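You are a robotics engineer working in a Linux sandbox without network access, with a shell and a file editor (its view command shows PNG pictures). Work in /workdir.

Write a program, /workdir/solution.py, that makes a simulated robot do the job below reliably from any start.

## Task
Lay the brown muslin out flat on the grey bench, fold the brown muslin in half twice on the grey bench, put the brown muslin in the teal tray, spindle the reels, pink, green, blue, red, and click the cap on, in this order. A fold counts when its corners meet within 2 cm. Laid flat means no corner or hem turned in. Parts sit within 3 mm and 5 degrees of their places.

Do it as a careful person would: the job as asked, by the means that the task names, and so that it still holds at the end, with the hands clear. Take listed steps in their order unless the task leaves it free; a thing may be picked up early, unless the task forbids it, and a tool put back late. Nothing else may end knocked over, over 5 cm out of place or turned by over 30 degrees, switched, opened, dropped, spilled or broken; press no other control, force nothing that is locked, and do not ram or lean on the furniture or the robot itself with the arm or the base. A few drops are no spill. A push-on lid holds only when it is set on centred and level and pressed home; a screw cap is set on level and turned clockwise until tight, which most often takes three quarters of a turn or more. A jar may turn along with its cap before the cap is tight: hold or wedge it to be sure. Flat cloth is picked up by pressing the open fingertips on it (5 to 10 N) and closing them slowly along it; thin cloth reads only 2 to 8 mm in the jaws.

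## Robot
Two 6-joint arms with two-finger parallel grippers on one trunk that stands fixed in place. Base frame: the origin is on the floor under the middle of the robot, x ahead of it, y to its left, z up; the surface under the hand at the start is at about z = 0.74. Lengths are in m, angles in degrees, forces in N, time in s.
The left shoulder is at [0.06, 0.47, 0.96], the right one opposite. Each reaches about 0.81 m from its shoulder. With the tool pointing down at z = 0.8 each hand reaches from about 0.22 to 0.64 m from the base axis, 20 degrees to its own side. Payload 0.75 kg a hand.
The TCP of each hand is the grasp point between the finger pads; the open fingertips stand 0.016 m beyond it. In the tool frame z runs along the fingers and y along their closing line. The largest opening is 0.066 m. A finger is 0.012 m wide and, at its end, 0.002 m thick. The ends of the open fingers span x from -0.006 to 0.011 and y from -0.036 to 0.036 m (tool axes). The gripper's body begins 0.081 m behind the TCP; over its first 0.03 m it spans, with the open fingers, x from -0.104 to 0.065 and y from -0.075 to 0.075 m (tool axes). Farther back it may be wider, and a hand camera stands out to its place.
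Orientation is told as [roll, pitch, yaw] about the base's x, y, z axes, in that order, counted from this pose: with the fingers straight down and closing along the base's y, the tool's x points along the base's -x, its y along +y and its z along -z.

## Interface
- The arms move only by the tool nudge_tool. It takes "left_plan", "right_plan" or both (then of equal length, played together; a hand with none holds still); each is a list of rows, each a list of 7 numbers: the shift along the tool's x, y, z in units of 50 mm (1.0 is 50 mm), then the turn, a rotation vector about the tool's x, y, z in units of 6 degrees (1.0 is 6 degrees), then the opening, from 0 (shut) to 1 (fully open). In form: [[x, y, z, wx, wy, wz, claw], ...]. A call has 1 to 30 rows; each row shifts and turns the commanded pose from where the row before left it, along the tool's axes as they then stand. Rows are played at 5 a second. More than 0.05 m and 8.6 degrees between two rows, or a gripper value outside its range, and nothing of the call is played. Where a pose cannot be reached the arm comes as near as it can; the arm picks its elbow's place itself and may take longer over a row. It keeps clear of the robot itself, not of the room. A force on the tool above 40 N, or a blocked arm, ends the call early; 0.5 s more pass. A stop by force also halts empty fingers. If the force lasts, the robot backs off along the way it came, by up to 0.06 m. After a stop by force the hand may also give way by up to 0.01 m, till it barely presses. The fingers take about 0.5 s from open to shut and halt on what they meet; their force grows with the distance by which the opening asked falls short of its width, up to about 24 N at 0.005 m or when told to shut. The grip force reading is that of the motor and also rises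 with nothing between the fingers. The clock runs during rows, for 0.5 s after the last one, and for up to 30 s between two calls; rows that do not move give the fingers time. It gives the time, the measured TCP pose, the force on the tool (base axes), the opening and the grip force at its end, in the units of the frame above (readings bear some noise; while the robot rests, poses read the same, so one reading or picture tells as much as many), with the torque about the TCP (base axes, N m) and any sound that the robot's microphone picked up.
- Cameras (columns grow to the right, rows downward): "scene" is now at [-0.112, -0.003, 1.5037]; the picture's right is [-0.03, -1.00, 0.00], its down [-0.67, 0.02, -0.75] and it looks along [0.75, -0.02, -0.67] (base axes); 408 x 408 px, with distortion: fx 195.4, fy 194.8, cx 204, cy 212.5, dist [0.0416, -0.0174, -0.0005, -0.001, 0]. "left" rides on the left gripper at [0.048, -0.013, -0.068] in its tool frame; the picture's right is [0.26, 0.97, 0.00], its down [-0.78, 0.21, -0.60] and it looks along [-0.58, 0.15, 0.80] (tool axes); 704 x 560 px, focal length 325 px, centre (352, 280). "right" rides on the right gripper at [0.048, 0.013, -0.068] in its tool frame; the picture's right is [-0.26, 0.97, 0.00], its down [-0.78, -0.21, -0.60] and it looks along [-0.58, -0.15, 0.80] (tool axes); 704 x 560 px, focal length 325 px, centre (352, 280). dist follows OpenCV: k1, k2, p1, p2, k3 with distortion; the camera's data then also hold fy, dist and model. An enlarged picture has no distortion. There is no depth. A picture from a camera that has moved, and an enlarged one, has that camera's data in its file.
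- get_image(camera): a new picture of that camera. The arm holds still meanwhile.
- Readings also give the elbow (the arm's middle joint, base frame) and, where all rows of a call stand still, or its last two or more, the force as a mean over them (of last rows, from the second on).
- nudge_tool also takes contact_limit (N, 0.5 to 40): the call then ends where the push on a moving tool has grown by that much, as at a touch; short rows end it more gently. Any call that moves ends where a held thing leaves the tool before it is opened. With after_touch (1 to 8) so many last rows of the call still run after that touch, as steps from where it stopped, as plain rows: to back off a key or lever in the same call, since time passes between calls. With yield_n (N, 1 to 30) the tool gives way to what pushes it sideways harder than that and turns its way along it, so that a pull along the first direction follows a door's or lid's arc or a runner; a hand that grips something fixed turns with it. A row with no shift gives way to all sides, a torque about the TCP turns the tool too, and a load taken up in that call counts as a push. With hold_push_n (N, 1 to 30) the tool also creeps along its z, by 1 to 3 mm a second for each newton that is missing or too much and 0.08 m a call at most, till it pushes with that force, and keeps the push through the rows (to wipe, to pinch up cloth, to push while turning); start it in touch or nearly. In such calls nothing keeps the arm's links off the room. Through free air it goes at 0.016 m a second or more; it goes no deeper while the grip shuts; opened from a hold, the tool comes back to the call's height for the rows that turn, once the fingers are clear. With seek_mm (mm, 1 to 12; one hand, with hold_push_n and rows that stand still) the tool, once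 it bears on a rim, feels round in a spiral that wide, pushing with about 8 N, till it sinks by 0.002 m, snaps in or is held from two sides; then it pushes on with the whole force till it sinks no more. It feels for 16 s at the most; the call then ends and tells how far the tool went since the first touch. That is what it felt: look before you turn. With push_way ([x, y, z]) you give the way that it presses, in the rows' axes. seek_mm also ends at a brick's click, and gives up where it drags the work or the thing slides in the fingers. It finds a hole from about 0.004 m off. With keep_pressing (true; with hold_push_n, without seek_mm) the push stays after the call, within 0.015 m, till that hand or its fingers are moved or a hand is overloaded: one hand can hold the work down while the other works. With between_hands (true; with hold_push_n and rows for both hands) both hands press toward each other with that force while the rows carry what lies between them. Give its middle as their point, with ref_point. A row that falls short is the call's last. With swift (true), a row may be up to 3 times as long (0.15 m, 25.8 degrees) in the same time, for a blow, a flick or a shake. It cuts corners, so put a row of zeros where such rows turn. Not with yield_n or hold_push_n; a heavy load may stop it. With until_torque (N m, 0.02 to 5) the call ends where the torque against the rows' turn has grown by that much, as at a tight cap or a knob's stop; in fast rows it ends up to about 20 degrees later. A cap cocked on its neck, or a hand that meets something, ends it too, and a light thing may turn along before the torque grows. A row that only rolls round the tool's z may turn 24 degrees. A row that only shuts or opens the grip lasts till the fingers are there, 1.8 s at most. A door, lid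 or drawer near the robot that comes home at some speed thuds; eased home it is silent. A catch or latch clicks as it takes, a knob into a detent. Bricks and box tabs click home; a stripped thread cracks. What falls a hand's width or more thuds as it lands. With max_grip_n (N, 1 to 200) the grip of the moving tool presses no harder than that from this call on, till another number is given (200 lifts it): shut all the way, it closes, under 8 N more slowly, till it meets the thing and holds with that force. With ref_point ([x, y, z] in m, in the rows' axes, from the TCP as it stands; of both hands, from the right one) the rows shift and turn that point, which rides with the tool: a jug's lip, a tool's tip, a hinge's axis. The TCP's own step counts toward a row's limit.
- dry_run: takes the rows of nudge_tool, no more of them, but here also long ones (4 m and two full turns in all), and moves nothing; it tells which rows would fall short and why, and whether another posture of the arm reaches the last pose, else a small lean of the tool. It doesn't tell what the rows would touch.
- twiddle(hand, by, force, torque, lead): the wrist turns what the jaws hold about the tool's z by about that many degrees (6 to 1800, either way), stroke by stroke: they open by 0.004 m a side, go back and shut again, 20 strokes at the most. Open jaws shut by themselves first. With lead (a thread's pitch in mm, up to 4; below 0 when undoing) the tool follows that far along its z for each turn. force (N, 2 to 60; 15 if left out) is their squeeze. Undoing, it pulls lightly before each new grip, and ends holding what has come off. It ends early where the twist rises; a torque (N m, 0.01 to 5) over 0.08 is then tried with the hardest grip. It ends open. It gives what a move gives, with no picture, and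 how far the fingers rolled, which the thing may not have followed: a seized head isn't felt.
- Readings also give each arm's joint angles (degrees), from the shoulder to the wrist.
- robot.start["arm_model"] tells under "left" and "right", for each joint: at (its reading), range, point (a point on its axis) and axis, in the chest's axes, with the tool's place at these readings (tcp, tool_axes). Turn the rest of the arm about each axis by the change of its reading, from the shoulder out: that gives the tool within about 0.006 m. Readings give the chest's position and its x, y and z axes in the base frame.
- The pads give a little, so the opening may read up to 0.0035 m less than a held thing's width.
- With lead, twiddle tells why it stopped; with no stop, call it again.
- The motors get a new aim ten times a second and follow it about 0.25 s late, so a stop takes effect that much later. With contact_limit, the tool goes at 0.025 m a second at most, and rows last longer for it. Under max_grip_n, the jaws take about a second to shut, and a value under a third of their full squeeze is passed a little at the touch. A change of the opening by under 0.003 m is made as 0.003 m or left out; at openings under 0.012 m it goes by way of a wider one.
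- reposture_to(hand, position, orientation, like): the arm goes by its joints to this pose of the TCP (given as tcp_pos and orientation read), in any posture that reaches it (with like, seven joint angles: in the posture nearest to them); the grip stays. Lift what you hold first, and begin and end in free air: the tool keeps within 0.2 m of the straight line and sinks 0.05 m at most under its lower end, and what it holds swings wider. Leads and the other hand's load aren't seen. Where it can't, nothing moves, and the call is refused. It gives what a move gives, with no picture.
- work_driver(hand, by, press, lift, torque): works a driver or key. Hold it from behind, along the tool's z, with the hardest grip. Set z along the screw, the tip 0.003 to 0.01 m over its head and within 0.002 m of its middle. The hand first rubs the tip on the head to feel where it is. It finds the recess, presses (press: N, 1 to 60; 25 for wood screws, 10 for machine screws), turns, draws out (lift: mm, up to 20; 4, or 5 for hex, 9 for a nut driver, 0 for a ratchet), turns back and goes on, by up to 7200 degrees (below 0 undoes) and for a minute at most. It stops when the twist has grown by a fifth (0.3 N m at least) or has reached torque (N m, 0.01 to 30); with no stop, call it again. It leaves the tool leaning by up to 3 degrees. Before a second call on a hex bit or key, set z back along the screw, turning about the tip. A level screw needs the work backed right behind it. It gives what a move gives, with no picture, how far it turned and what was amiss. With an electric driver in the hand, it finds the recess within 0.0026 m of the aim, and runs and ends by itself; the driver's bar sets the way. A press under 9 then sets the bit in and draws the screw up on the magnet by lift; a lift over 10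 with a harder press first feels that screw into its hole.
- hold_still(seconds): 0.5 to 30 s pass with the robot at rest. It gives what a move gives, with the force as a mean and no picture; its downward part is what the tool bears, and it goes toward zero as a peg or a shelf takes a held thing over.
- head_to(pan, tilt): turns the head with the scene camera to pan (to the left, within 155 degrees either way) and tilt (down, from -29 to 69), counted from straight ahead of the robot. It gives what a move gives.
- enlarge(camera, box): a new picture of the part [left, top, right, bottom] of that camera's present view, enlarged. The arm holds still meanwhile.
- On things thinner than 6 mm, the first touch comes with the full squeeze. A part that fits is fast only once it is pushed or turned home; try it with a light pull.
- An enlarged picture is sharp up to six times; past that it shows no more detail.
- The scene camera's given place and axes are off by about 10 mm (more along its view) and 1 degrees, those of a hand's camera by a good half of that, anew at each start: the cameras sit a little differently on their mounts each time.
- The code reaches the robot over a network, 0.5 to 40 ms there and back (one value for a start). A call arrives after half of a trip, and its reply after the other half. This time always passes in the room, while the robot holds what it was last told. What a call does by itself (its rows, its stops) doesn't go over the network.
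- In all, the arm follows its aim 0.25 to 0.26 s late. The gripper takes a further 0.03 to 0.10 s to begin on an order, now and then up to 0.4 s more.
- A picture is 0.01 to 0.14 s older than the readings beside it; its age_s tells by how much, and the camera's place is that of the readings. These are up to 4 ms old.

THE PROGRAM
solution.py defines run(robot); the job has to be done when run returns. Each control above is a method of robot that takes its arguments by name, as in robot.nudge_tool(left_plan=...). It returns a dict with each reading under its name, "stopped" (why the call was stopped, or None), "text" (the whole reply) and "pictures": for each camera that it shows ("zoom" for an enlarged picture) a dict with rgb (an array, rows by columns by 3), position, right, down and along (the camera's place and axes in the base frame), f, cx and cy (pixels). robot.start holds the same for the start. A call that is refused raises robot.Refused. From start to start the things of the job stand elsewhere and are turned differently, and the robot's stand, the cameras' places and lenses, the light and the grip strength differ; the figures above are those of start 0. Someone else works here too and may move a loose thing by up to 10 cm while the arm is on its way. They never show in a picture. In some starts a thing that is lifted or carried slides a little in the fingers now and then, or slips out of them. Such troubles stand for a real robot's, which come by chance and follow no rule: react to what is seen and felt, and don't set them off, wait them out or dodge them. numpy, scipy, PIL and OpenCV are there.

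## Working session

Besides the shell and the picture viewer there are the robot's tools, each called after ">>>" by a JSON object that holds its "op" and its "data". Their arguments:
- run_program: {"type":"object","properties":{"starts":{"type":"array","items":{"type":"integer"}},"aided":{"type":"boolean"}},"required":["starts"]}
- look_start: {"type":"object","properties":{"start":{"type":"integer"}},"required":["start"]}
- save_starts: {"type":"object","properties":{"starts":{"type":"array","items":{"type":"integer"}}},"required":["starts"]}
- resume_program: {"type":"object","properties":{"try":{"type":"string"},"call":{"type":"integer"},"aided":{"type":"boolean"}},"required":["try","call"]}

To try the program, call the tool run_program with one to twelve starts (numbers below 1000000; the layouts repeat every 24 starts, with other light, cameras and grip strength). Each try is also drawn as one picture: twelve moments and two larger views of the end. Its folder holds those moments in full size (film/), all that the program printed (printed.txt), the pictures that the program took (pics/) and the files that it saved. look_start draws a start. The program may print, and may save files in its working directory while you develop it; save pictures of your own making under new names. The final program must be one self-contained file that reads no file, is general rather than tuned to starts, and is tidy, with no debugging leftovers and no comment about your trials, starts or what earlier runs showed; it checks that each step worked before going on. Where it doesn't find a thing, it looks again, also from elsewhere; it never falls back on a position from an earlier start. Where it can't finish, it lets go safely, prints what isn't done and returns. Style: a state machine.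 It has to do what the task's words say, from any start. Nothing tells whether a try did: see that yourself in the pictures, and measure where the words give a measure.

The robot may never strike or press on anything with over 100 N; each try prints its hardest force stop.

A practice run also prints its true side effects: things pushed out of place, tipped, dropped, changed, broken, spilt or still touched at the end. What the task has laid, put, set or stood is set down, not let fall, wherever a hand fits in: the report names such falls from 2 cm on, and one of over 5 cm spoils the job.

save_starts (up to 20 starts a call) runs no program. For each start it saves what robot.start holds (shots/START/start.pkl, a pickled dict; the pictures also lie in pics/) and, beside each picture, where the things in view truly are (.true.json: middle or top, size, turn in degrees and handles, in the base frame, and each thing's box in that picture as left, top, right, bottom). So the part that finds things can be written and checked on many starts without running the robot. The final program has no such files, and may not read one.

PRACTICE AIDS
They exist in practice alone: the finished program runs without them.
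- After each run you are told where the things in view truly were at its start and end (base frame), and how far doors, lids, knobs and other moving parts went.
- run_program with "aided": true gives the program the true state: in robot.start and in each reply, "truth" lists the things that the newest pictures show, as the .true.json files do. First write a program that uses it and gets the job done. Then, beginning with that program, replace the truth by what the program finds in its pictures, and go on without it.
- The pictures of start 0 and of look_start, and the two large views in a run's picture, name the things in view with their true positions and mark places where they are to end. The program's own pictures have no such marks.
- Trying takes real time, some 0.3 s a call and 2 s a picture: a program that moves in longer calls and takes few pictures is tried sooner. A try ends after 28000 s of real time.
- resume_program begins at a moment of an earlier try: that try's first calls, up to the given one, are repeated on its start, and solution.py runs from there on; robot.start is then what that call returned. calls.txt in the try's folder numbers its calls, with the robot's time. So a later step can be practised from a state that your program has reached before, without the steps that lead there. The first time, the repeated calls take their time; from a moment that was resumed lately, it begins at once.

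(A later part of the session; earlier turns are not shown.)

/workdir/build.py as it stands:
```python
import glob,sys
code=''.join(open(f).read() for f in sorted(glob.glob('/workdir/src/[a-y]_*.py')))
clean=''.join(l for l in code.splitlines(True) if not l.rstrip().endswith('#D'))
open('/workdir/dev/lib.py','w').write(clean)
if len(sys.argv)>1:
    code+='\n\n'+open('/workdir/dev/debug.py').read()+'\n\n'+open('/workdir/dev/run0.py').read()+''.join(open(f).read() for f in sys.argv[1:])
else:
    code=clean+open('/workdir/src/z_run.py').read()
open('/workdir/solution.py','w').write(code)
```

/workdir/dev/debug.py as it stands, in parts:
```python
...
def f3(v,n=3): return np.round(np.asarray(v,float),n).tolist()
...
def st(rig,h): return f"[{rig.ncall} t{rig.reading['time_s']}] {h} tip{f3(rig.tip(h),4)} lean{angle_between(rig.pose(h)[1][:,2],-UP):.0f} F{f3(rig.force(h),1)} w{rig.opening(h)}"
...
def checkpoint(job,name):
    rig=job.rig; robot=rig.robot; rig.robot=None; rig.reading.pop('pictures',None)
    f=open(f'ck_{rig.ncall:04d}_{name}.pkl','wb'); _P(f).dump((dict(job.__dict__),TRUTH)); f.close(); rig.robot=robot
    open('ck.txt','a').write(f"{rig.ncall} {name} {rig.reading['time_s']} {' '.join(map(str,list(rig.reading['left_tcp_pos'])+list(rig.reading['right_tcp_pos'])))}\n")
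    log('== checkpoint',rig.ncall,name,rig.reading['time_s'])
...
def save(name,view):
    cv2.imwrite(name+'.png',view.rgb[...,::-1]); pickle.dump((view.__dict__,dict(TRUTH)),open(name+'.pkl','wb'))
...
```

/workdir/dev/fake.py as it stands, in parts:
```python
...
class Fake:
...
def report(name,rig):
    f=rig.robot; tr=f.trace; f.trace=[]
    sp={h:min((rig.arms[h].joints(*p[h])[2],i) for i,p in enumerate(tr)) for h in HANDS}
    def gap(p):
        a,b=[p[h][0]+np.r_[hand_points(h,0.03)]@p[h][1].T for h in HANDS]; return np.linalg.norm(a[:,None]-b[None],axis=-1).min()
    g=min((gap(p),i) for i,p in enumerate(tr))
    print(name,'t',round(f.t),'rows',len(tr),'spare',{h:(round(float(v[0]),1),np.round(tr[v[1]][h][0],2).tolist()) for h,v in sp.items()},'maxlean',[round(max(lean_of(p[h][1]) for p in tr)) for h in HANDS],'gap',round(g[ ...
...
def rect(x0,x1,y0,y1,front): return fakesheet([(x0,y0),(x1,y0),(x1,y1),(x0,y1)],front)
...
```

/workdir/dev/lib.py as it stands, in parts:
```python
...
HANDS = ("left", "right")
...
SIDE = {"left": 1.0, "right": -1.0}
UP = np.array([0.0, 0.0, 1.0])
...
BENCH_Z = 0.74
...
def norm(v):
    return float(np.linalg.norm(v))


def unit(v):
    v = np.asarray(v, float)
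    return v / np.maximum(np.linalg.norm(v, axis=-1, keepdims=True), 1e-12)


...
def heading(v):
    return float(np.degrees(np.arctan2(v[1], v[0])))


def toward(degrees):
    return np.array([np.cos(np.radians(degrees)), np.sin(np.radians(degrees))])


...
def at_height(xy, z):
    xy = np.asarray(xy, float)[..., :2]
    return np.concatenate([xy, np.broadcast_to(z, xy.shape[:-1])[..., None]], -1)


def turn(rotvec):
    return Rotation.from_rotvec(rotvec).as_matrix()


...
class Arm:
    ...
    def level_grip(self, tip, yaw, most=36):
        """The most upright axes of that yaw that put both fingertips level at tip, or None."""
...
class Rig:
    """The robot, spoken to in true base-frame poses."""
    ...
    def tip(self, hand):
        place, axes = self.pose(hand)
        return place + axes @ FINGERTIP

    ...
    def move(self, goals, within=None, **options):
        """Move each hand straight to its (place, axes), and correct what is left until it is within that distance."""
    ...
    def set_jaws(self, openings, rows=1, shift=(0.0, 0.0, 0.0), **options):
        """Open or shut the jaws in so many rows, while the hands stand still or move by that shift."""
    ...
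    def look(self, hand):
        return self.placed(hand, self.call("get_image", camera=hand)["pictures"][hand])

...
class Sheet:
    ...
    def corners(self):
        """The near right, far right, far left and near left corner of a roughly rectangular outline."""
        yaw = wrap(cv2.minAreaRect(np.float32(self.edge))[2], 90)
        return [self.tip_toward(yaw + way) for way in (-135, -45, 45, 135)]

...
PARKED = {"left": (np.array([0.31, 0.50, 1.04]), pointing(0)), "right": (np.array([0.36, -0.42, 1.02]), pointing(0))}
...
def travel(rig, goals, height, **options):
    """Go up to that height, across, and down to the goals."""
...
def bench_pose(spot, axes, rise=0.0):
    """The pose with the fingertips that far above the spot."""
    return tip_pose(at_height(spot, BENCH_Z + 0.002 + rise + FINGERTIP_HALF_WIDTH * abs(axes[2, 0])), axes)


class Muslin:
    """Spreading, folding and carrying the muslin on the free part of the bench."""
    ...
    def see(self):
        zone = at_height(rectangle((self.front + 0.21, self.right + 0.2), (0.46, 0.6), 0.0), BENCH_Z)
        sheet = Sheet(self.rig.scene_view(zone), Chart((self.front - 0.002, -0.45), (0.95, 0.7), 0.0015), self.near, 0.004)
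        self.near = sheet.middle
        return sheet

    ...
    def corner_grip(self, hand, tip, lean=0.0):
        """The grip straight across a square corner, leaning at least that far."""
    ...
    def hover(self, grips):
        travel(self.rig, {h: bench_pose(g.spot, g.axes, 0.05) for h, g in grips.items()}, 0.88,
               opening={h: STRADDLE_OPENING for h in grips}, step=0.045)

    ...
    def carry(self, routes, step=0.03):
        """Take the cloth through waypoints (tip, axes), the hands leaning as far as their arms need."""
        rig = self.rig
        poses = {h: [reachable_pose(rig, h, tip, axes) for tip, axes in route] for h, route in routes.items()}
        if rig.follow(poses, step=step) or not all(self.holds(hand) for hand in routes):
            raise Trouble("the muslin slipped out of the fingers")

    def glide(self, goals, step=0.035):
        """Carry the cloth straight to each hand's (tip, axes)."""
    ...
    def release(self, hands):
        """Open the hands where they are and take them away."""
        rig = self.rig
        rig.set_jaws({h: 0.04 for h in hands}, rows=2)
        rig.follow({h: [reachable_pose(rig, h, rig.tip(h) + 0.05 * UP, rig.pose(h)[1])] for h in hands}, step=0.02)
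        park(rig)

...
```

```bash
cd /workdir; cat src/d_calibration.py dev/debug.py dev/run0.py dev/run1.py dev/t6.py dev/t8.py dev/t9.py dev/fake.py
```

```text
# ---------------------------------------------------------------- finding the true poses of arms and cameras

# Where each hand looks from: the thing, the fingertips' place from it, the yaw and the lean.
SURVEY_VIEWS = {
    "right": (("reels", -0.04, -0.04, 0.2, 10, 0), ("reels", 0.03, -0.08, 0.2, 55, 5), ("reels", 0.1, -0.02, 0.2, 100, 0),
              ("reels", -0.03, 0.02, 0.16, -10, 0), ("reels", -0.07, 0.13, 0.2, -50, 5), ("reels", 0.06, 0.16, 0.17, -70, 5),
              ("reels", 0.0, 0.25, 0.2, -75, 15), ("tray", -0.08, -0.22, 0.2, 60, 15), ("reels", -0.05, 0.08, 0.27, 0, 20)),
    "left": (("tray", -0.1, 0.15, 0.2, -45, 5), ("tray", 0.04, 0.19, 0.18, -100, 5), ("tray", -0.12, 0.0, 0.2, 5, 0),
             ("tray", -0.1, -0.15, 0.17, 45, 10), ("tray", 0.03, -0.2, 0.17, 75, 0), ("reels", 0.04, 0.24, 0.17, -100, 0),
             ("reels", -0.08, 0.17, 0.15, -55, 5), ("reels", -0.1, 0.13, 0.18, -10, 0), ("tray", -0.06, 0.03, 0.28, -30, 25))}


def finger_edges(opening, count):
    """Points on the outline of both fingers in the tool frame, and the outline's directions there."""
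    points, tangents = [], []
    for side in (1, -1):
        for (a, b), (first, last) in zip(FINGER_EDGES, ((0.12, 0.7), (0.3, 0.7), (0.15, 1.0))):
            line = a + np.linspace(first, last, count)[:, None] * (b - a) + [0, opening / 2, 0]
            points.append(line * [1, side, 1])
            tangents.append(np.tile(unit(b - a) * [1, side, 1], (count, 1)))
    return np.concatenate(points), np.concatenate(tangents)


class Survey:
    """Fits the errors of both arms and all cameras to pictures of the reels, the board and the bench's edges."""

    def __init__(self, rig):
        self.rig = rig
        self.shots = []
        self.fingers = {}
        self.holes = {}
        self.board = None       # x, y, yaw
        self.tray = None        # x, y, yaw
        self.bench = None       # front and right edge as distances from the origin, and yaw

    def take_pictures(self):
        """The scene camera finds the reels and the tray; then each hand looks at them from all sides."""
        rig = self.rig
        self.add("scene", rig.scene_view(at_height([[0.25, -0.55], [0.25, 0.55], [0.9, 0.0]], BENCH_Z)))
        reels = guess_reels(self.shots[0]["view"])
        if len(reels) < 3:
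            raise Trouble("the reels are not in sight")
        middle = {"reels": np.mean(list(reels.values()), 0) + UP * REEL_HEIGHT / 2,
                  "tray": at_height(guess_tray(self.shots[0]["view"]), BENCH_Z + TRAY_HEIGHT)}
        self.add("scene", rig.scene_view(middle["reels"] + [0.04, 0.0, 0.0], 0.2))
        self.add("scene", rig.scene_view(middle["tray"], 0.2))
        for hand, views in SURVEY_VIEWS.items():
            for thing, dx, dy, dz, yaw, lean in views:
                tip = middle[thing] + [dx, dy, dz - FINGERTIP[2]]
                axes = rig.arms[hand].leaned_to_reach(tip, pointing(yaw, lean))
                if axes is not None:
                    rig.move({hand: tip_pose(tip, axes)})
                    self.add(hand, rig.look(hand))
            rig.move({hand: PARKED[hand]})

    def add(self, camera, view):
        shot = {"camera": camera, "view": view, "hidden": None, "holes": {}}
        if camera != "scene":
            shot["pose"] = read_pose(self.rig.reading, camera)
            shot["joints"] = self.rig.arms[camera].joints(*shot["pose"])[:2]
        hsv = hsv_of(view.rgb, bench_grey(view))
        for name in REEL_RADIUS:
            pixel = find_reel_hole(view, hsv, name, self.holes.get(name), 0.09)
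            if pixel is not None:
                shot["holes"][name] = pixel
                self.holes.setdefault(name, view.on_level(pixel, BOARD_Z + REEL_HEIGHT))
        self.shots.append(shot)

    def measure_fingers(self, hand):
        """The fingers are what stays dark in all pictures of a hand; their outline shows how the camera sits."""
        arm, shots = self.rig.arms[hand], [s for s in self.shots if s["camera"] == hand]
        rgb = np.max([s["view"].rgb for s in shots], 0)
        grey = rgb.mean(2)
        dark = opened((grey < 0.5 * np.percentile(grey, 75)).astype(np.uint8), 1)
        for shot in shots:
            shot["hidden"] = cv2.dilate(dark, disc(3))
        view = shots[0]["view"].moved(*arm.mount)
        view.rgb = rgb
        points, tangents = finger_edges(self.rig.opening(hand), 8)
        tips = []
        for side, (mask, _, _) in zip((-1, 1), sorted(blobs(dark)[:2], key=lambda blob: blob[2][0])):
            edge = outline(mask)
            tips.append(edge[np.argmin(edge @ [1.2 * side, 1.0])])
        corners = (FINGER_EDGES[1, 0] + [0, self.rig.opening(hand) / 2, 0]) * [[1, -1, 1], [1, 1, 1]]
        spread = arm.ERROR_SPREAD[11:]

        def mounted(x):
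            return view.moved(*arm.camera_mount(np.r_[np.zeros(11), x]))

        x = least_squares(lambda x: np.r_[(mounted(x).project(corners) - tips).ravel(), x / spread],
                          np.zeros(6), x_scale=spread).x
        for reach in (8, 4, 2):
            pixels, normals, found = find_edges(mounted(x), points, tangents, reach)
            x = least_squares(lambda x: np.r_[np.sum((mounted(x).project(points) - pixels) * normals, 1)[found] / 0.4,
                                              x / spread], x, x_scale=spread, loss="soft_l1").x
        arm.errors[11:] = x
        self.fingers[hand] = view, points[found], pixels[found], normals[found]

    def guess_board(self, view):
        chart = Chart((0.15, -0.75), (0.95, 0.85), 0.004)
        hsv = chart.draw(view, hsv_of(view.rgb, bench_grey(view)), BOARD_Z)
        score = (colour_mask(hsv, "board") & (hsv[..., 2] < 0.9)) - 1.5 * ((hsv[..., 2] > 0.88) & (hsv[..., 1] < 0.1))
        middle = np.mean([p[:2] for p in self.holes.values()], 0)
        near = np.linalg.norm(chart.points(0.0)[..., :2] - middle, axis=-1) < 0.2
        return best_rectangle(chart, score, BOARD_SIZE, np.arange(-90, 90, 3.0), near)

    @staticmethod
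    def board_edges(board):
        return polygon_edges(rectangle(board[:2], BOARD_SIZE, board[2]), BOARD_Z, 16)

    @staticmethod
    def bench_edges(bench):
        ahead = toward(bench[2])
        front = bench[0] * ahead + np.linspace(-0.6, 0.6, 49)[:, None] * perp(ahead)
        right = bench[1] * perp(ahead) + np.linspace(0.33, 0.9, 16)[:, None] * ahead
        ways = np.r_[np.tile(perp(ahead), (len(front), 1)), np.tile(ahead, (len(right), 1))]
        return at_height(np.r_[front, right], BENCH_Z), at_height(ways, 0.0)

    def guess_bench(self):
        """The bench ends where its grey ends in the hands' pictures."""
        chart = Chart((0.1, -0.95), (0.9, 0.6), 0.003)
        grey, seen = np.zeros(chart.shape), np.zeros(chart.shape)
        for shot in self.shots:
            if shot["camera"] != "scene":
                view = shot["view"]
                hsv = hsv_of(view.rgb, bench_grey(view))
                shows = chart.draw(view, 1 - shot["hidden"], BENCH_Z)
                grey += shows * chart.draw(view, ((hsv[..., 1] < 0.13) & (hsv[..., 2] > 0.6)).astype(np.uint8), BENCH_Z)
                seen += shows
        points = chart.points(0.0)[..., :2][seen > 0]
        vote = (grey / np.maximum(seen, 1) - 0.5)[seen > 0]

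        def best_edge(way):
            order = np.argsort(-points @ way)
            total = np.where(points[order] @ way < self.board[:2] @ way - 0.08, np.cumsum(vote[order]), -np.inf)
            return total.max(), points[order[total.argmax()]] @ way

        yaw = max(np.arange(-20, 20.1, 0.5), key=lambda yaw: best_edge(toward(yaw))[0])
        front = best_edge(toward(yaw))[1]
        points, vote = (a[points @ toward(yaw) > front] for a in (points, vote))
        self.bench = np.array([front, best_edge(perp(toward(yaw)))[1], yaw])

    def cameras(self, errors):
        """Places and axes of all shots' cameras, given the errors of the arms and of the scene camera."""
        places, axes = np.zeros((len(self.shots), 3)), np.zeros((len(self.shots), 3, 3))
        for camera, (index, place, pose, points, ways) in self.groups.items():
            if camera == "scene":
                places[index], axes[index] = place + errors[camera][:3], turn(errors[camera][3:]) @ pose
                continue
            arm = self.rig.arms[camera]
            offset, mount = arm.camera_mount(errors[camera])
            rotation, shift = arm.error_motion(points, ways, errors[camera])
            places[index] = (rotation @ (place + pose @ offset)[..., None])[..., 0] + shift
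            axes[index] = rotation @ pose @ mount
        return places, axes

    def group_shots(self):
        self.groups = {}
        for camera in HANDS + ("scene",):
            index = [i for i, s in enumerate(self.shots) if s["camera"] == camera]
            shots = [self.shots[i] for i in index]
            if camera == "scene":
                self.groups[camera] = (index, np.array([s["view"].place for s in shots]),
                                       np.array([s["view"].axes for s in shots]), None, None)
            else:
                self.groups[camera] = (index, *(np.array([s[key][k] for s in shots])
                                                for key in ("pose", "joints") for k in (0, 1)))

    def landmarks(self, holes, board, tray, bench):
        return np.concatenate([holes, self.board_edges(board)[0], tray_edges(tray)[0], self.bench_edges(bench)[0]])

    def sightings(self, shot, reaches):
        """Landmark numbers, pixels and measuring directions in one shot; edges are sought within their reaches."""
        names, view = list(self.holes), shot["view"]
        rows = [([names.index(name)], [uv], [1.5 * way])
                for (name, uv), way in itertools.product(shot["holes"].items(), np.eye(2))]
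        first = len(names)
        for thing, (points, tangents) in (("board", self.board_edges(self.board)), ("tray", tray_edges(self.tray)),
                                          ("bench", self.bench_edges(self.bench))):
            if thing in reaches:
                outside = faces(view, points, tangents)
                uv, across, found = find_edges(
                    view, points, tangents, reaches[thing], shot["hidden"], tealness(view) if thing == "tray" else None,
                    {"board": outside, "tray": ~outside, "bench": None}[thing])
                if thing == "tray":
                    found &= ~outside
                if thing == "bench" and shot["camera"] == "scene":
                    found &= np.abs(tangents[:, 0]) > 0.5
                rows.append((first + np.nonzero(found)[0], uv[found], across[found]))
            first += len(points)
        return [np.concatenate([row[k] for row in rows] or [np.zeros((0,) + (2,) * (k > 0))]) for k in range(3)]

    def adjust(self, scale, reaches):
        """One round of the fit, tolerant of misses beyond scale (pixels); tells each camera's share of close ones."""
        names, rig = list(self.holes), self.rig
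        seen = [self.sightings(shot, reaches) for shot in self.shots]
        index = np.repeat(np.arange(len(seen)), [len(s[0]) for s in seen])
        mark, pixel, normal = (np.concatenate(part) for part in zip(*seen))
        focal, centre = (np.array([getattr(s["view"], key) for s in self.shots])[index] for key in ("focal", "centre"))
        parts = [rig.arms["left"].errors, rig.arms["right"].errors, rig.scene_error,
                 np.ravel([self.holes[n] for n in names]), self.board, self.tray, self.bench]
        cuts = np.cumsum([len(p) for p in parts])[:-1]
        start = np.concatenate(parts)
        spread = np.r_[Arm.ERROR_SPREAD, Arm.ERROR_SPREAD, [0.012] * 3, np.radians([1.2] * 3),
                       [0.1, 0.1, 0.003] * len(names), [0.1, 0.1, 20] * 3]
        prior = np.where(np.arange(len(start)) < cuts[2], 0.0, start)
        prior[cuts[2] + 2:cuts[3]:3] = BOARD_Z + REEL_HEIGHT - 0.002

        def residuals(x):
            left, right, scene, holes, *outlines = np.split(x, cuts)
            errors = {"left": left, "right": right, "scene": scene}
            places, axes = self.cameras(errors)
            marks = self.landmarks(holes.reshape(-1, 3), *outlines)
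            local = np.einsum("ni,nij->nj", marks[mark.astype(int)] - places[index], axes[index])
            misses = [np.sum((local[:, :2] / local[:, 2:] * focal + centre - pixel) * normal, 1) / scale]
            for hand, (view, points, uv, across) in self.fingers.items():
                mounted = view.moved(*rig.arms[hand].camera_mount(errors[hand]))
                misses.append(np.sum((mounted.project(points) - uv) * across, 1) / 0.5)
            misses = np.concatenate(misses)
            return np.r_[np.sign(misses) * np.sqrt(np.log1p(misses ** 2)), (x - prior) / spread]

        fit = least_squares(residuals, start, x_scale=spread, max_nfev=12)
        left, right, rig.scene_error, holes, self.board, self.tray, self.bench = np.split(fit.x, cuts)
        rig.arms["left"].errors, rig.arms["right"].errors = left, right
        self.holes = dict(zip(names, holes.reshape(-1, 3)))
        for shot, place, axes in zip(self.shots, *self.cameras({"left": left, "right": right, "scene": rig.scene_error})):
            shot["view"] = shot["view"].moved(place, axes)
        close = np.abs(fit.fun[:len(index)]) < 1.2
        cameras = np.array([s["camera"] for s in self.shots])[index]
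        return {camera: float(close[cameras == camera].sum() / max((cameras == camera).sum(), 100))
                for camera in self.groups}

    def solve(self):
        """Fit everything, from coarse to fine; tells for each camera what share of its measurements agree."""
        for hand in HANDS:
            self.measure_fingers(hand)
        self.group_shots()
        for camera, (index, *_) in self.groups.items():
            self.rig.grey[camera] = np.median([bench_grey(self.shots[i]["view"]) for i in index], 0)
        self.board, self.tray, self.bench = np.zeros((3, 3))
        self.adjust(6.0, {})
        self.board, self.tray = self.guess_board(self.shots[0]["view"]), guess_tray(self.shots[0]["view"])
        self.adjust(4.0, {"tray": 45})
        self.adjust(1.5, {"tray": 20, "board": 10})
        self.adjust(0.8, {"tray": 8, "board": 5})
        self.guess_bench()
        self.adjust(0.6, {"tray": 4, "board": 3, "bench": 6})
        return self.adjust(0.4, {"tray": 3, "board": 2, "bench": 2})
import time, pickle, traceback, os
_LOG=[None]
def log(*a):
    if _LOG[0] is None: _LOG[0]=open('log.txt','a')
    print(*a,file=_LOG[0],flush=True)
def f3(v,n=3): return np.round(np.asarray(v,float),n).tolist()
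TRUTH={}
_call=Rig.call
def _logged(self,control,**k):
    r=_call(self,control,**k); self.ncall=getattr(self,'ncall',0)+1
    for t in r.get('truth') or []: TRUTH[t['name']]=t
    if r.get('stopped'): log('   STOP',self.ncall,r['stopped'][:150])
    return r
Rig.call=_logged
def st(rig,h): return f"[{rig.ncall} t{rig.reading['time_s']}] {h} tip{f3(rig.tip(h),4)} lean{angle_between(rig.pose(h)[1][:,2],-UP):.0f} F{f3(rig.force(h),1)} w{rig.opening(h)}"
import glob as _glob, copy as _copy
def checkpoint(job,name):
    rig=job.rig; robot=rig.robot; rig.robot=None; rig.reading.pop('pictures',None)
    f=open(f'ck_{rig.ncall:04d}_{name}.pkl','wb'); _P(f).dump((dict(job.__dict__),TRUTH)); f.close(); rig.robot=robot
    open('ck.txt','a').write(f"{rig.ncall} {name} {rig.reading['time_s']} {' '.join(map(str,list(rig.reading['left_tcp_pos'])+list(rig.reading['right_tcp_pos'])))}\n")
    log('== checkpoint',rig.ncall,name,rig.reading['time_s'])
class _P(pickle.Pickler):
    def persistent_id(self,o):
        return o.__name__ if isinstance(o,type) and globals().get(o.__name__) is o and o.__module__==Trouble.__module__ else None
    def reducer_override(self,o):
        t=type(o)
        if t.__module__==Trouble.__module__ and globals().get(t.__name__) is t and not isinstance(o,type):
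            import copyreg; return copyreg._reconstructor,(t,object,None),o.__dict__
        return NotImplemented
class _U(pickle.Unpickler):
    def persistent_load(self,n): return globals()[n]
def restore(job,robot):
    s=robot.start
    if s['time_s']<1: return None
    key=np.r_[s['time_s']*0.01,s['left_tcp_pos'],s['right_tcp_pos']]; c=[]
    for f in _glob.glob('/workdir/runs/*_start'+os.getcwd().split('start')[-1].split('_')[0]+'*/ck.txt'):
        for l in open(f):
            w=l.split(); c.append((round(norm(np.array(w[2:],float)*np.r_[0.01,np.ones(6)]-key),4),-int(f.split('/')[-2][:3]),f[:-6]+f'ck_{int(w[0]):04d}_{w[1]}.pkl',w[1]))
    d,_,f,name=min(c); log('restore',f,d)
    state,T=_U(open(f,'rb')).load(); job.__dict__.update(state); TRUTH.update(T); job.rig.robot=robot
    return name
def save(name,view):
    cv2.imwrite(name+'.png',view.rgb[...,::-1]); pickle.dump((view.__dict__,dict(TRUTH)),open(name+'.pkl','wb'))
def gauge(job,p):
    job=getattr(job,'rig',job)
    B=np.array(TRUTH['small project board']['centre']); p=np.asarray(p,float)
    return (p-B)@turn(UP*np.radians(wrap(job.board[2],180))).T+np.r_[job.board[:2],B[2]]
def tcorners(job): return gauge(job,TRUTH['brown muslin']['own_corners'])
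_play=Rig.play
def _checked(self,paths,**k):
    for h,p in paths.items():
        sp=[self.arms[h].spare(a,b) for a,b,_ in p]
        if min(sp)<-1: log('   REACH',h,f3(min(sp),1),f3(p[int(np.argmin(sp))][0]))
    return _play(self,paths,**k)
Rig.play=_checked

def snap(rig,sh):
    name=f's{rig.ncall:03d}'; save(name,sh.view)
    m=TRUTH.get('brown muslin')
    log(name,'share',f3(sh.share,2),*[f"({t.corner[0]:.3f},{t.corner[1]:.3f} a{t.angle:.0f} c{t.crooked*1000:.1f} b{t.blunt*1000:.1f})" for t in sh.corners()])
    if m: log('     true',f3(tcorners(rig)),'open',m['lies_open'],'top',m['top_z'])
def run(robot):
    job=Job.__new__(Job)
    if not restore(job,robot): job.__init__(robot)
    t0=job.rig.reading['time_s']
    while job.state!='done' and not STOP(job,job.rig.reading['time_s']-t0):
        try: job.step()
        except Exception: log(traceback.format_exc()); return
        checkpoint(job,job.state)
def next_experiment():
    for k in range(1000):
        try: os.close(os.open(f'/workdir/dev/exp/{k}',os.O_CREAT|os.O_EXCL)); return k
        except FileExistsError: pass
def run(robot):
    job=Job.__new__(Job)
    if not restore(job,robot): job.__init__(robot)
    k=next_experiment(); log('experiment',k)
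    try: EXPERIMENTS[k%len(EXPERIMENTS)](job)
    except Exception: log(traceback.format_exc())
    checkpoint(job,job.state)
def steps(job,state,n):
    job.state=state
    for _ in range(n):
        job.step(); checkpoint(job,job.state)
        if job.state in('spread','done'): break
def STOP(job,t): return t>260
_restore=restore
def restore(job,robot):
    name=_restore(job,robot)
    if name=='end':
        rig=job.rig; rig.grey={'left':np.array([171,184,181.]),'right':np.array([179,181,174.])}; rig.board=job.board
        rig.grey['scene']=bench_grey(rig.scene)
        job.muslin=Muslin(rig,job.front,job.yr,job.m.posts); job.state='spread'; job.visits=dict.fromkeys(Job.STATES,0)
        job.tray_home=np.r_[job.tray[:2],wrap(job.tray[2],90)]; job.tray=job.tray_aside=np.array([job.front+0.135,job.yr+0.67,0]); del job.m
    return name
exec(open('/workdir/dev/t6.py').read()); exec(open('/workdir/dev/run1.py').read())
DRAPE=((1.35,1.15),(1.15,0.98),(0.8,0.8),(0.55,0.55),(0.3,0.3),(0.12,0.15),(0.0,0.1))
def mfold(job,points,insets,yaws,leans,end,way,opening=0.032,press=7.0):
    global PINCH_PRESS; PINCH_PRESS=press
    m,rig=job.muslin,job.rig; grips={}
    across=unit(points['left']-points['right'])
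    for h in HANDS:
        spot=points[h]-SIDE[h]*insets[h]*across
        axes=rig.arms[h].level_grip(at_height(spot,BENCH_Z),yaws[h],48); log(h,f3(spot),yaws[h],axes is not None and lean_of(axes))
        grips[h]=Grip(0,spot,spot,pointing(yaws[h],max(leans[h],lean_of(axes))),opening,False)
    m.aim=lambda h,g,b,e:(m.see_close(h,g.spot),g)[1]
    m.hover(grips)
    for h in HANDS: m.take(h,grips[h])
    span=norm(grips['left'].spot-grips['right'].spot)-0.004; L=0.16
    m.glide({h:(at_height((grips['left'].spot+grips['right'].spot)/2+SIDE[h]*span/2*across,BENCH_Z+0.19),grips[h].axes) for h in HANDS},step=0.02)
    m.see(); save(f'p{rig.ncall:03d}', rig.scene_view(rig.tip('left') - [0, 0, 0.1], 0.3))
    new=perp(way)*np.sign(perp(way)@across)
    routes={h:[(at_height(end+SIDE[h]*span/2*new-back*L*way,BENCH_Z+up*L),turn(UP*np.radians(heading(new)-heading(across)))@grips[h].axes) for back,up in DRAPE] for h in HANDS}
    m.glide({h:r[0] for h,r in routes.items()},step=0.025); m.carry({h:r[1:] for h,r in routes.items()},step=0.015)
    m.see(); m.release(HANDS); del m.aim
    return m.see()
def first(job):
    m=job.muslin; nr,fr,fl,nl=[t.corner for t in m.see().corners()]
    sh=mfold(job,{'left':(nl+fl)/2,'right':(nr+fr)/2},{'left':0.012,'right':0.012},{'left':-90,'right':90},{'left':0,'right':0},np.array([m.front+0.045,m.right+0.185]),toward(180))
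    checkpoint(job,'folded')
    return sh
def second(job,sh,**k):
    m=job.muslin; nr,fr,fl,nl=[t.corner for t in sh.corners()]
    p={'left':(fr+fl)/2,'right':(nr+nl)/2}; yaw=heading(p['left']-p['right'])
    return mfold(job,p,{'left':0.018,'right':0.018},{'left':yaw,'right':yaw},{'left':0,'right':35},np.array([m.front+0.12,m.right+0.02]),toward(-90),**k)
EXPERIMENTS=[lambda job:second(job,first(job))]
exec(open('/workdir/dev/t8.py').read())
def grab(rig,hand,spot,axes,opening,press,shift=(0,0),rows=8,lift=0.02):
    down=bench_pose(spot,axes); shift=at_height(np.array(shift,float),0.0)
    rig.move({hand:bench_pose(spot,axes,0.015)},within=0.002,opening={hand:opening})
    rig.follow({hand:[down,rig.arms[hand].pressing_pose(*down,-0.7*press*UP)]},step=0.008,pressing=True)
    rig.set_jaws({hand:opening},rows=2,**pushing_down(rig,hand,press)); a=st(rig,hand); n=0
    while rig.set_jaws({hand:0.0},rows=max(1,round(rows*rig.jaws[hand]/opening)),shift=shift*rig.jaws[hand]/opening,**pushing_down(rig,hand,press)) and n<4:
        n+=1; log('    stopped at',rig.opening(hand)); rig.jaws[hand]=rig.opening(hand); rig.aim[hand]=read_pose(rig.reading,hand)
    b=st(rig,hand)
    rig.follow({hand:[bench_pose(spot+shift[:2],axes),bench_pose(spot+shift[:2],axes,lift)]},step=0.012)
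    log(' grab',f3(spot),opening,press,'\n     ',a,'\n     ',b,'\n     ',st(rig,hand)); save(f'g{rig.ncall:03d}',rig.look(hand))
def pinches(job):
    m,rig=job.muslin,job.rig; k=0
    for rep in range(3):
      for opening,press,rows in ((0.032,7,8),(0.048,7,12),(0.022,7,6),(0.04,4,10),(0.04,11,10),(0.04,7,24)):
        sh=m.see(); nr,fr,fl,nl=[t.corner for t in sh.corners()]
        hand,a,b=(('left',fl,nl),('right',nr,fr),('left',nl,nr))[k%3]
        t=(0.3,0.5,0.7,0.4,0.6,0.5)[k//3]; t=t*0.7 if k%3 else t
        way=unit(b-a); yaw=heading(perp(way)); spot=sh.pinch_spot(a+t*(b-a),yaw,opening,0.006); k+=1
        axes=rig.arms[hand].level_grip(at_height(spot,BENCH_Z),yaw)
        if axes is None: log('no reach'); continue
        travel(rig,{hand:bench_pose(spot,axes,0.03)},0.85,opening={hand:opening},step=0.045)
        grab(rig,hand,spot,axes,opening,press,rows=rows)
        rig.set_jaws({hand:0.04}); park(rig)
      k+=0
def scoopfold(depth,moving,press=7):
  def go(job):
    m,rig=job.muslin,job.rig; nr,fr,fl,nl=[t.corner for t in m.see().corners()]
    p={'left':(fr+fl)/2,'right':(nr+nl)/2}; across=unit(p['left']-p['right']); w=depth+0.012
    axes={h:pointing(heading(across)-SIDE[h]*90,25) for h in HANDS}
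    spots={h:p[h]-SIDE[h]*across*(depth-w/2) for h in HANDS}
    travel(rig,{h:bench_pose(spots[h],axes[h],0.05) for h in HANDS},0.88,opening={h:w for h in HANDS},step=0.045)
    for h in HANDS:
        save(f'g{rig.ncall:03d}',rig.look(h)); grab(rig,h,spots[h],axes[h],w,press,-SIDE[h]*across*w/2*moving,rows=10,lift=0.015)
    span=norm(rig.tip('left')-rig.tip('right'))+0.003; mid=(rig.tip('left')+rig.tip('right'))[:2]/2; L=0.165
    m.glide({h:(at_height(mid+SIDE[h]*span/2*across,BENCH_Z+0.2),axes[h]) for h in HANDS},step=0.02); m.see()
    end,way=np.array([m.front+0.13,m.right+0.02]),toward(-90)
    routes={h:[(at_height(end+SIDE[h]*span/2*across-back*L*way,BENCH_Z+up*L),axes[h]) for back,up in DRAPE] for h in HANDS}
    m.glide({h:r[0] for h,r in routes.items()},step=0.025); m.carry({h:r[1:] for h,r in routes.items()},step=0.015)
    m.release(HANDS); m.see()
  return go
EXPERIMENTS=[scoopfold(0.026,1),scoopfold(0.034,0.5),pinches]
import sys; sys.path.insert(0,'/workdir/dev')
from sheet import *
import lib
class Fake:
    def __init__(s,n):
        s.start=pickle.load(open(f'/workdir/shots/{n}/start.pkl','rb')); s.pose={h:read_pose(s.start,h) for h in HANDS}; s.w={h:0.066 for h in HANDS}; s.t=0; s.trace=[]; s.thick=0.002
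    def nudge_tool(s,left_plan=None,right_plan=None,**k):
        plans={h:p for h,p in (('left',left_plan),('right',right_plan)) if p}
        for i in range(len(next(iter(plans.values())))):
            for h,p in plans.items():
                r=np.array(p[i]); a,R=s.pose[h]
                assert norm(r[:3])<=1.0 and norm(r[3:6])*6<=8.6,(h,r)
                s.pose[h]=(a+R@r[:3]*0.05,R@turn(np.radians(r[3:6]*6))); s.w[h]=max(r[6]*0.066,s.thick)
            s.t+=0.2; s.trace.append(dict(s.pose))
        s.t+=0.5; out={'stopped':None,'time_s':s.t}
        for h in HANDS:
            out[h+'_tcp_pos']=s.pose[h][0]; out[h+'_orientation']=Rotation.from_matrix(s.pose[h][1]@FINGERS_DOWN.T).as_euler('xyz',degrees=True); out[h+'_opening']=s.w[h]
        return out
def report(name,rig):
    f=rig.robot; tr=f.trace; f.trace=[]
    sp={h:min((rig.arms[h].joints(*p[h])[2],i) for i,p in enumerate(tr)) for h in HANDS}
    def gap(p):
        a,b=[p[h][0]+np.r_[hand_points(h,0.03)]@p[h][1].T for h in HANDS]; return np.linalg.norm(a[:,None]-b[None],axis=-1).min()
    g=min((gap(p),i) for i,p in enumerate(tr))
    print(name,'t',round(f.t),'rows',len(tr),'spare',{h:(round(float(v[0]),1),np.round(tr[v[1]][h][0],2).tolist()) for h,v in sp.items()},'maxlean',[round(max(lean_of(p[h][1]) for p in tr)) for h in HANDS],'gap',round(g[0],3),g[1]); f.t=0
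def fakesheet(corners,front):
    class V: grey=np.array([180,180,180.]); 
    ch=Chart((front-0.002,-0.45),(0.95,0.7),0.0015); im=np.full(ch.shape+(3,),180,np.uint8)
    cv2.fillPoly(im,[np.round(ch.to_cells(np.array(corners))).astype(np.int32)],(170,130,80)); V.rgb=im; ch.draw=lambda v,i,z:i
    return Sheet(V,ch,np.array([0.45,0.1]),0.004)
def rect(x0,x1,y0,y1,front): return fakesheet([(x0,y0),(x1,y0),(x1,y1),(x0,y1)],front)
if __name__=='__main__':
  for front,right in ((0.28,-0.1),(0.23,-0.05)):
    rig=Rig(Fake(14)); rig.move(PARKED); rig.robot.trace=[]
    m=Muslin(rig,front,right,[]); m.aim=lambda h,g,b,e:g; x,y=m.place
    def go(name,fn,*sheets):
        q=list(sheets); m.see=lambda:q.pop(0) if len(q)>1 else q[0]
        try: fn()
        except Trouble as e: print('TROUBLE',name,e); m.put_down(); park(rig)
        report(name,rig)
    heap=fakesheet([(0.47,0.0),(0.53,-0.1),(0.6,0.0),(0.53,0.1)],front)
    go('crossR',lambda:m.open_crosswise(m.lift_by_a_corner(fakesheet([(0.47,-0.05),(0.45,-0.14),(0.55,-0.07),(0.6,0.0),(0.53,0.02)],front))),fakesheet([(front+0.2,right),(front+0.22,0.1),(front+0.08,0.2),(front+0.07,0.05)],front))
    go('crossL',lambda:m.open_crosswise(m.lift_by_a_corner(fakesheet([(0.47,0.15),(0.53,0.1),(0.6,0.15),(0.53,0.25)],front))),fakesheet([(front+0.2,0.3),(front+0.22,0.1),(front+0.1,right+0.07),(front+0.07,0.15)],front))
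    tri=fakesheet([(front+0.045,right+0.235),(front+0.3,right+0.01),(front+0.3,right+0.45),(front+0.26,right+0.485)],front)
    go('rough',lambda:m.open_further(tri),tri)
    flat=rect(x,x+0.352,y-0.02,y+0.332,front)
    go('fine',lambda:m.open_further(flat),rect(x,x+0.352,y,y+0.352,front))
    for dy in (0,-0.03,0.03):
        y=m.place[1]+dy
        go('fold1',lambda:m.fold_once(rect(x,x+0.352,y,y+0.352,front)),rect(x,front+0.2,y,y+0.352,front))
        go('fold2',lambda:m.fold_twice(rect(front+0.035,front+0.205,y,y+0.352,front)),rect(front+0.035,front+0.205,m.place[1],m.place[1]+0.195,front))
    y=m.place[1]
    go('stow',lambda:m.lay_in_tray(rect(front+0.035,front+0.205,y+0.025,y+0.195,front),np.array([front+0.135,right+0.67,0])),flat)
```

```bash
cd /workdir; ls runs | tail -30; ls runs/030_start14 | head -50; ls runs/030_start14/film; cat shots/14/pics/*scene*.true.json | head -120
```

```text
014_start14
014_start17
014_start4
014_start9
015_start14
016_start14
017_start14
018_start14
019_start14
020_start14
021_start14
022_start14
023_start14
024_start14
025_start14
026_start14
027_start14
028_start14
029_start14
030_start14
031_start14
032_start14
033_start14
034_start14
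035_start14
036_start14
037_start14
038_start14
039_start14
040_start14
calls.txt
ck.txt
ck_0177_folded.pkl
ck_0235_spread.pkl
film
film.png
h139.pkl
h139.png
h150.pkl
h150.png
h158.pkl
h158.png
h179.pkl
h179.png
h186.pkl
h186.png
h197.pkl
h197.png
h207.pkl
h207.png
h219.pkl
h219.png
log.txt
p169.pkl
p169.png
p227.pkl
p227.png
pics
printed.txt
s137.pkl
s137.png
s169.pkl
s169.png
s173.pkl
s173.png
s177.pkl
s177.png
s227.pkl
s227.png
s231.pkl
s231.png
s235.pkl
s235.png
solution.py
00_223s.png
01_237s.png
02_253s.png
03_253s.png
04_268s.png
05_286s.png
06_301s.png
07_318s.png
08_335s.png
09_335s.png
10_356s.png
11_369s.png
{"time_s": 0.0, "things": [{"name": "brown muslin", "centre": [0.536, 0.073, 0.763], "corners": [[0.489, 0.205, 0.746], [0.501, -0.018, 0.749], [0.609, 0.026, 0.756], [0.542, 0.184, 0.741]], "top_z": 0.806, "own_corners": [[0.502, 0.062, 0.741], [0.557, -0.037, 0.756], [0.5, 0.121, 0.789], [0.489, 0.205, 0.746]], "lies_open": 0.18, "box": [167, 192, 211, 213]}, {"name": "grey bench", "top": [0.68, 0.035, 0.74], "size": [1.4, 0.78], "yaw": -90.0}, {"name": "tray", "top": [0.434, 0.324, 0.745], "size": [0.24, 0.24], "yaw": -90.0}, {"name": "pink lace reel", "centre": [0.422, -0.282, 0.76], "size": [0.056, 0.056, 0.022], "yaw": -176.0, "tilt": 0, "foot_top_z": [0.749, 0.771], "box": [254, 214, 267, 225]}, {"name": "green lace reel", "centre": [0.311, -0.159, 0.756], "size": [0.052, 0.052, 0.022], "yaw": -144.0, "tilt": 13, "foot_top_z": [0.739, 0.774], "box": [233, 233, 245, 245]}, {"name": "blue lace reel", "centre": [0.392, -0.385, 0.756], "size": [0.048, 0.048, 0.022], "yaw": -86.0, "tilt": 12, "foot_top_z": [0.74, 0.772], "box": [277, 220, 288, 231]}, {"name": "red lace reel", "centre": [0.314, -0.298, 0.758], "size": [0.044, 0.044, 0.022], "yaw": -81.0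, "tilt": 22, "foot_top_z": [0.739, 0.778], "box": [263, 233, 274, 244]}, {"name": "wooden end cap", "centre": [0.47, -0.183, 0.757], "size": [0.022, 0.022, 0.017], "yaw": -60.0, "tilt": 0, "foot_top_z": [0.749, 0.766]}, {"name": "small project board", "centre": [0.47, -0.27, 0.744], "size": [0.19, 0.3, 0.009], "yaw": -90.0, "tilt": 0, "foot_top_z": [0.74, 0.749], "box": [234, 193, 282, 239]}, {"name": "reel spindle", "centre": [0.56, -0.245, 0.805], "size": [0.084, 0.084, 0.112], "yaw": -90.0, "tilt": 0, "foot_top_z": [0.749, 0.861], "box": [241, 186, 257, 206]}, {"name": "teal tray", "centre": [0.434, 0.324, 0.755], "size": [0.25, 0.25, 0.03], "yaw": -90.0, "tilt": 0, "foot_top_z": [0.74, 0.77], "box": [105, 197, 168, 240]}]}
```

View /workdir/start0/pics/000_scene.png

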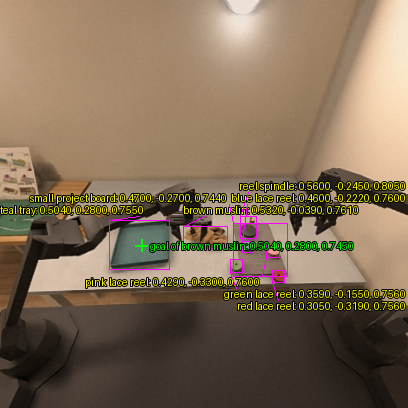

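```bash
cd /workdir; cat > dev/t12.py <<'EOF'
exec(open('/workdir/dev/t9.py').read())
RAMP=((0.2,0.19),(0.17,0.162),(0.11,0.11),(0.05,0.055),(0.02,0.025),(0,0.016))
def half(job):
    m,rig=job.muslin,job.rig; nr,fr,fl,nl=[t.corner for t in m.see().corners()]
    p={'left':(nl+fl)/2,'right':(nr+fr)/2}; across=unit(p['left']-p['right']); yaw=heading(across)
    spots={h:p[h]-SIDE[h]*0.013*across for h in HANDS}; axes={h:rig.arms[h].level_grip(at_height(spots[h],BENCH_Z),yaw-180*(h=='left'),45) for h in HANDS}
    travel(rig,{h:bench_pose(spots[h],axes[h],0.04) for h in HANDS},0.88,opening={h:0.042 for h in HANDS},step=0.045)
    for h in HANDS: grab(rig,h,spots[h],axes[h],0.042,6,rows=10,lift=0.012)
    span=norm(spots['left']-spots['right'])-0.004; mid=(spots['left']+spots['right'])/2
    m.glide({h:(at_height(mid+SIDE[h]*span/2*across,BENCH_Z+0.2),axes[h]) for h in HANDS},step=0.02)
    end=np.array([m.front+0.215,m.right+0.21]); way=toward(0); axes={h:turn(UP*np.radians(90-yaw))@axes[h] for h in HANDS}
    routes={h:[(at_height(end+SIDE[h]*span/2*toward(90)-back*way,BENCH_Z+up),axes[h]) for back,up in RAMP] for h in HANDS}
    m.glide({h:r[0] for h,r in routes.items()},step=0.025); m.carry({h:r[1:] for h,r in routes.items()},step=0.015)
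    m.release(HANDS); m.see(); checkpoint(job,'folded')
def looks(job):
    rig=job.rig; job.muslin.see(); [save(f'o{rig.ncall:03d}{h}', rig.look(h)) for h in HANDS]
def drape(job,bite=0.02,low=0.016):
    m,rig=job.muslin,job.rig; nr,fr,fl,nl=m.see().corners()
    grips={'left':m.corner_grip('left',fr),'right':m.corner_grip('right',nr,lean=30)}
    grips={h:g._replace(spot=t.corner+bite*t.inward) for (h,g),t in zip(grips.items(),(fr,nr))}
    m.hover(grips)
    for h,g in grips.items(): grab(rig,h,g.spot,g.axes,0.064,5,rows=8,lift=0.012)
    axes={h:g.axes for h,g in grips.items()}; span=norm(grips['left'].spot-grips['right'].spot)-0.006; x=m.front+0.13; y=m.right+0.06
    at=lambda h,dy,up:(np.array([x+SIDE[h]*span/2,y+dy,BENCH_Z+up]),axes[h])
    m.carry({h:[at(h,0.03,0.1),at(h,0.07,0.25),at(h,0.06,0.37),at(h,-0.02,0.375)] for h in HANDS},step=0.03)
    looks(job)
    m.carry({h:[at(h,0.0,0.335),at(h,0.05,0.295),at(h,0.12,0.235),at(h,0.19,0.18)] for h in HANDS},step=0.02)
    looks(job)
    T=tcorners(rig); T=T[np.argsort(T[:,2])[:2]]; c=T.mean(0)[:2]; log('lower',f3(T),st(rig,'left'),st(rig,'right'))
    goal={'right':c+(0.016,0.016),'left':c+(0.016+span,0.016)}; here={h:rig.tip(h)[:2] for h in HANDS}
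    route=lambda pts:{h:[(at_height(here[h]+t*(goal[h]-here[h]),BENCH_Z+up),axes[h]) for t,up in pts] for h in HANDS}
    m.carry(route(((0.2,0.145),(0.45,0.1),(0.7,0.06))),step=0.018); looks(job)
    m.carry(route(((0.9,0.028),(1,low))),step=0.015)
    log(st(rig,'left'),st(rig,'right')); looks(job)
    m.release(HANDS); m.see(); checkpoint(job,'twice')
EXPERIMENTS=[lambda job:(half(job),drape(job))]
EOF
cat > /tmp/fk.py <<'EOF'
import sys; sys.path.insert(0,'/workdir/dev')
from fake import *
src=open('/workdir/dev/t12.py').read().split('\n',1)[1]
log=lambda *a:None; st=lambda *a:''; f3=lambda *a:''; save=checkpoint=lambda *a:None
def grab(rig,hand,spot,axes,*a,**k): rig.move({hand:bench_pose(spot,axes)}); rig.set_jaws({hand:0.0})
exec(src)
class J: pass
for front,right in ((0.28,-0.1),(0.23,-0.05)):
    job=J(); rig=job.rig=Rig(Fake(14)); rig.move(PARKED); rig.robot.trace=[]; rig.look=lambda h:None; rig.ncall=0
    m=job.muslin=Muslin(rig,front,right,[]); x,y=m.place
    m.see=lambda:rect(x,x+0.352,y-0.02,y+0.332,front)
    try: half(job)
    except Trouble as e: print(e); rig.move(PARKED)
    report('first',rig)
    m.see=lambda:rect(front+0.045,front+0.22,right+0.035,right+0.385,front)
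    tcorners=lambda rig:np.array([[front+0.045,right+0.05,0.74]]*2)
    try: drape(job)
    except Trouble as e: print(e)
    report('second',rig)
EOF
export OMP_NUM_THREADS=1; python build.py dev/t12.py; python /tmp/fk.py; rm -f dev/exp/*
```

```text
first t 28 rows 93 spare {'left': (7.9, [0.31, 0.5, 1.04]), 'right': (1.7, [0.49, -0.05, 0.93])} maxlean [0, 14] gap 0.119 66
second t 26 rows 98 spare {'left': (2.8, [0.48, 0.01, 1.05]), 'right': (0.6, [0.34, -0.05, 0.76])} maxlean [51, 33] gap 0.002 57
first t 28 rows 92 spare {'left': (4.5, [0.24, 0.32, 0.94]), 'right': (0.4, [0.42, 0.0, 0.78])} maxlean [0, 12] gap 0.106 50
second t 25 rows 95 spare {'left': (0.9, [0.43, -0.01, 1.13]), 'right': (3.0, [0.29, 0.19, 0.93])} maxlean [33, 41] gap 0.003 41
```

```bash
cd /workdir; sed -i 's/nr,lean=30)/nr,lean=45)/' dev/t12.py; export OMP_NUM_THREADS=1; python build.py dev/t12.py; python /tmp/fk.py; rm -f dev/exp/*
```

```text
first t 28 rows 93 spare {'left': (7.9, [0.31, 0.5, 1.04]), 'right': (1.7, [0.49, -0.05, 0.93])} maxlean [0, 14] gap 0.119 66
the right hand cannot reach [ 0.34 -0.02  0.77]
second t 18 rows 69 spare {'left': (2.8, [0.48, 0.01, 1.05]), 'right': (-45.9, [0.33, -0.06, 0.76])} maxlean [51, 45] gap 0.017 68
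first t 28 rows 92 spare {'left': (4.5, [0.24, 0.32, 0.94]), 'right': (0.4, [0.42, 0.0, 0.78])} maxlean [0, 12] gap 0.106 50
the right hand cannot reach [0.29 0.02 0.76]
second t 17 rows 67 spare {'left': (0.9, [0.43, -0.01, 1.13]), 'right': (-21.3, [0.28, -0.01, 0.76])} maxlean [33, 45] gap 0.017 46
```

>>> {"op": "resume_program", "data": {"try": "014_start14", "call": 136, "aided": true}}

```text
start 14: the program ran to its end; ended at 266 s after 28 calls; force stops 0; side effects: ck tray was pushed out of place; picture: runs/041_start14/film.png
truly, at the start (base frame, m): brown muslin middle [0.536, 0.073, 0.763], its own corners [[0.502, 0.062, 0.741], [0.557, -0.037, 0.756], [0.5, 0.121, 0.789], [0.489, 0.205, 0.746]], 18% lying open; grey bench top [0.68, 0.035, 0.74], turned -90.0 degrees; tray top [0.434, 0.324, 0.745], turned -90.0 degrees; pink lace reel middle [0.422, -0.282, 0.76], turned -176.0 degrees; green lace reel middle [0.311, -0.159, 0.756], turned -144.0 degrees; blue lace reel middle [0.392, -0.385, 0.756], turned -86.0 degrees; red lace reel middle [0.314, -0.298, 0.758], turned -81.0 degrees; wooden end cap middle [0.47, -0.183, 0.757], turned -60.0 degrees; small project board middle [0.47, -0.27, 0.744], turned -90.0 degrees; reel spindle middle [0.56, -0.245, 0.805], turned -90.0 degrees; teal tray middle [0.434, 0.324, 0.755], turned -90.0 degrees
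truly, at the end (base frame, m): brown muslin middle [0.417, 0.113, 0.742], its own corners [[0.339, -0.066, 0.741], [0.367, -0.051, 0.741], [0.347, 0.295, 0.742], [0.315, 0.285, 0.744]], 51% lying open; grey bench top [0.68, 0.035, 0.74], turned -90.0 degrees; tray top [0.418, 0.573, 0.745], turned -89.0 degrees; pink lace reel middle [0.422, -0.282, 0.76], turned -176.0 degrees; green lace reel middle [0.311, -0.159, 0.756], turned -144.0 degrees; blue lace reel middle [0.392, -0.385, 0.756], turned -86.0 degrees; red lace reel middle [0.314, -0.298, 0.758], turned -81.0 degrees; wooden end cap middle [0.47, -0.183, 0.757], turned -60.0 degrees; teal tray middle [0.418, 0.573, 0.755], turned -89.0 degrees; small project board middle [0.47, -0.27, 0.744], turned -90.0 degrees; reel spindle middle [0.56, -0.245, 0.805], turned -90.0 degrees; yellow t-shirt middle [0.643, 0.549, 0.772], its own corners (two of the hem, then the upper outer ends) [[0.564, 0.545, 0.741], [0.636, 0.553, 0.741], [0.692, 0.451, 0.741], [0.588, 0.626, 0.741]], the middle of its top edge [0.727, 0.527, 0.745], 20% lying open
```

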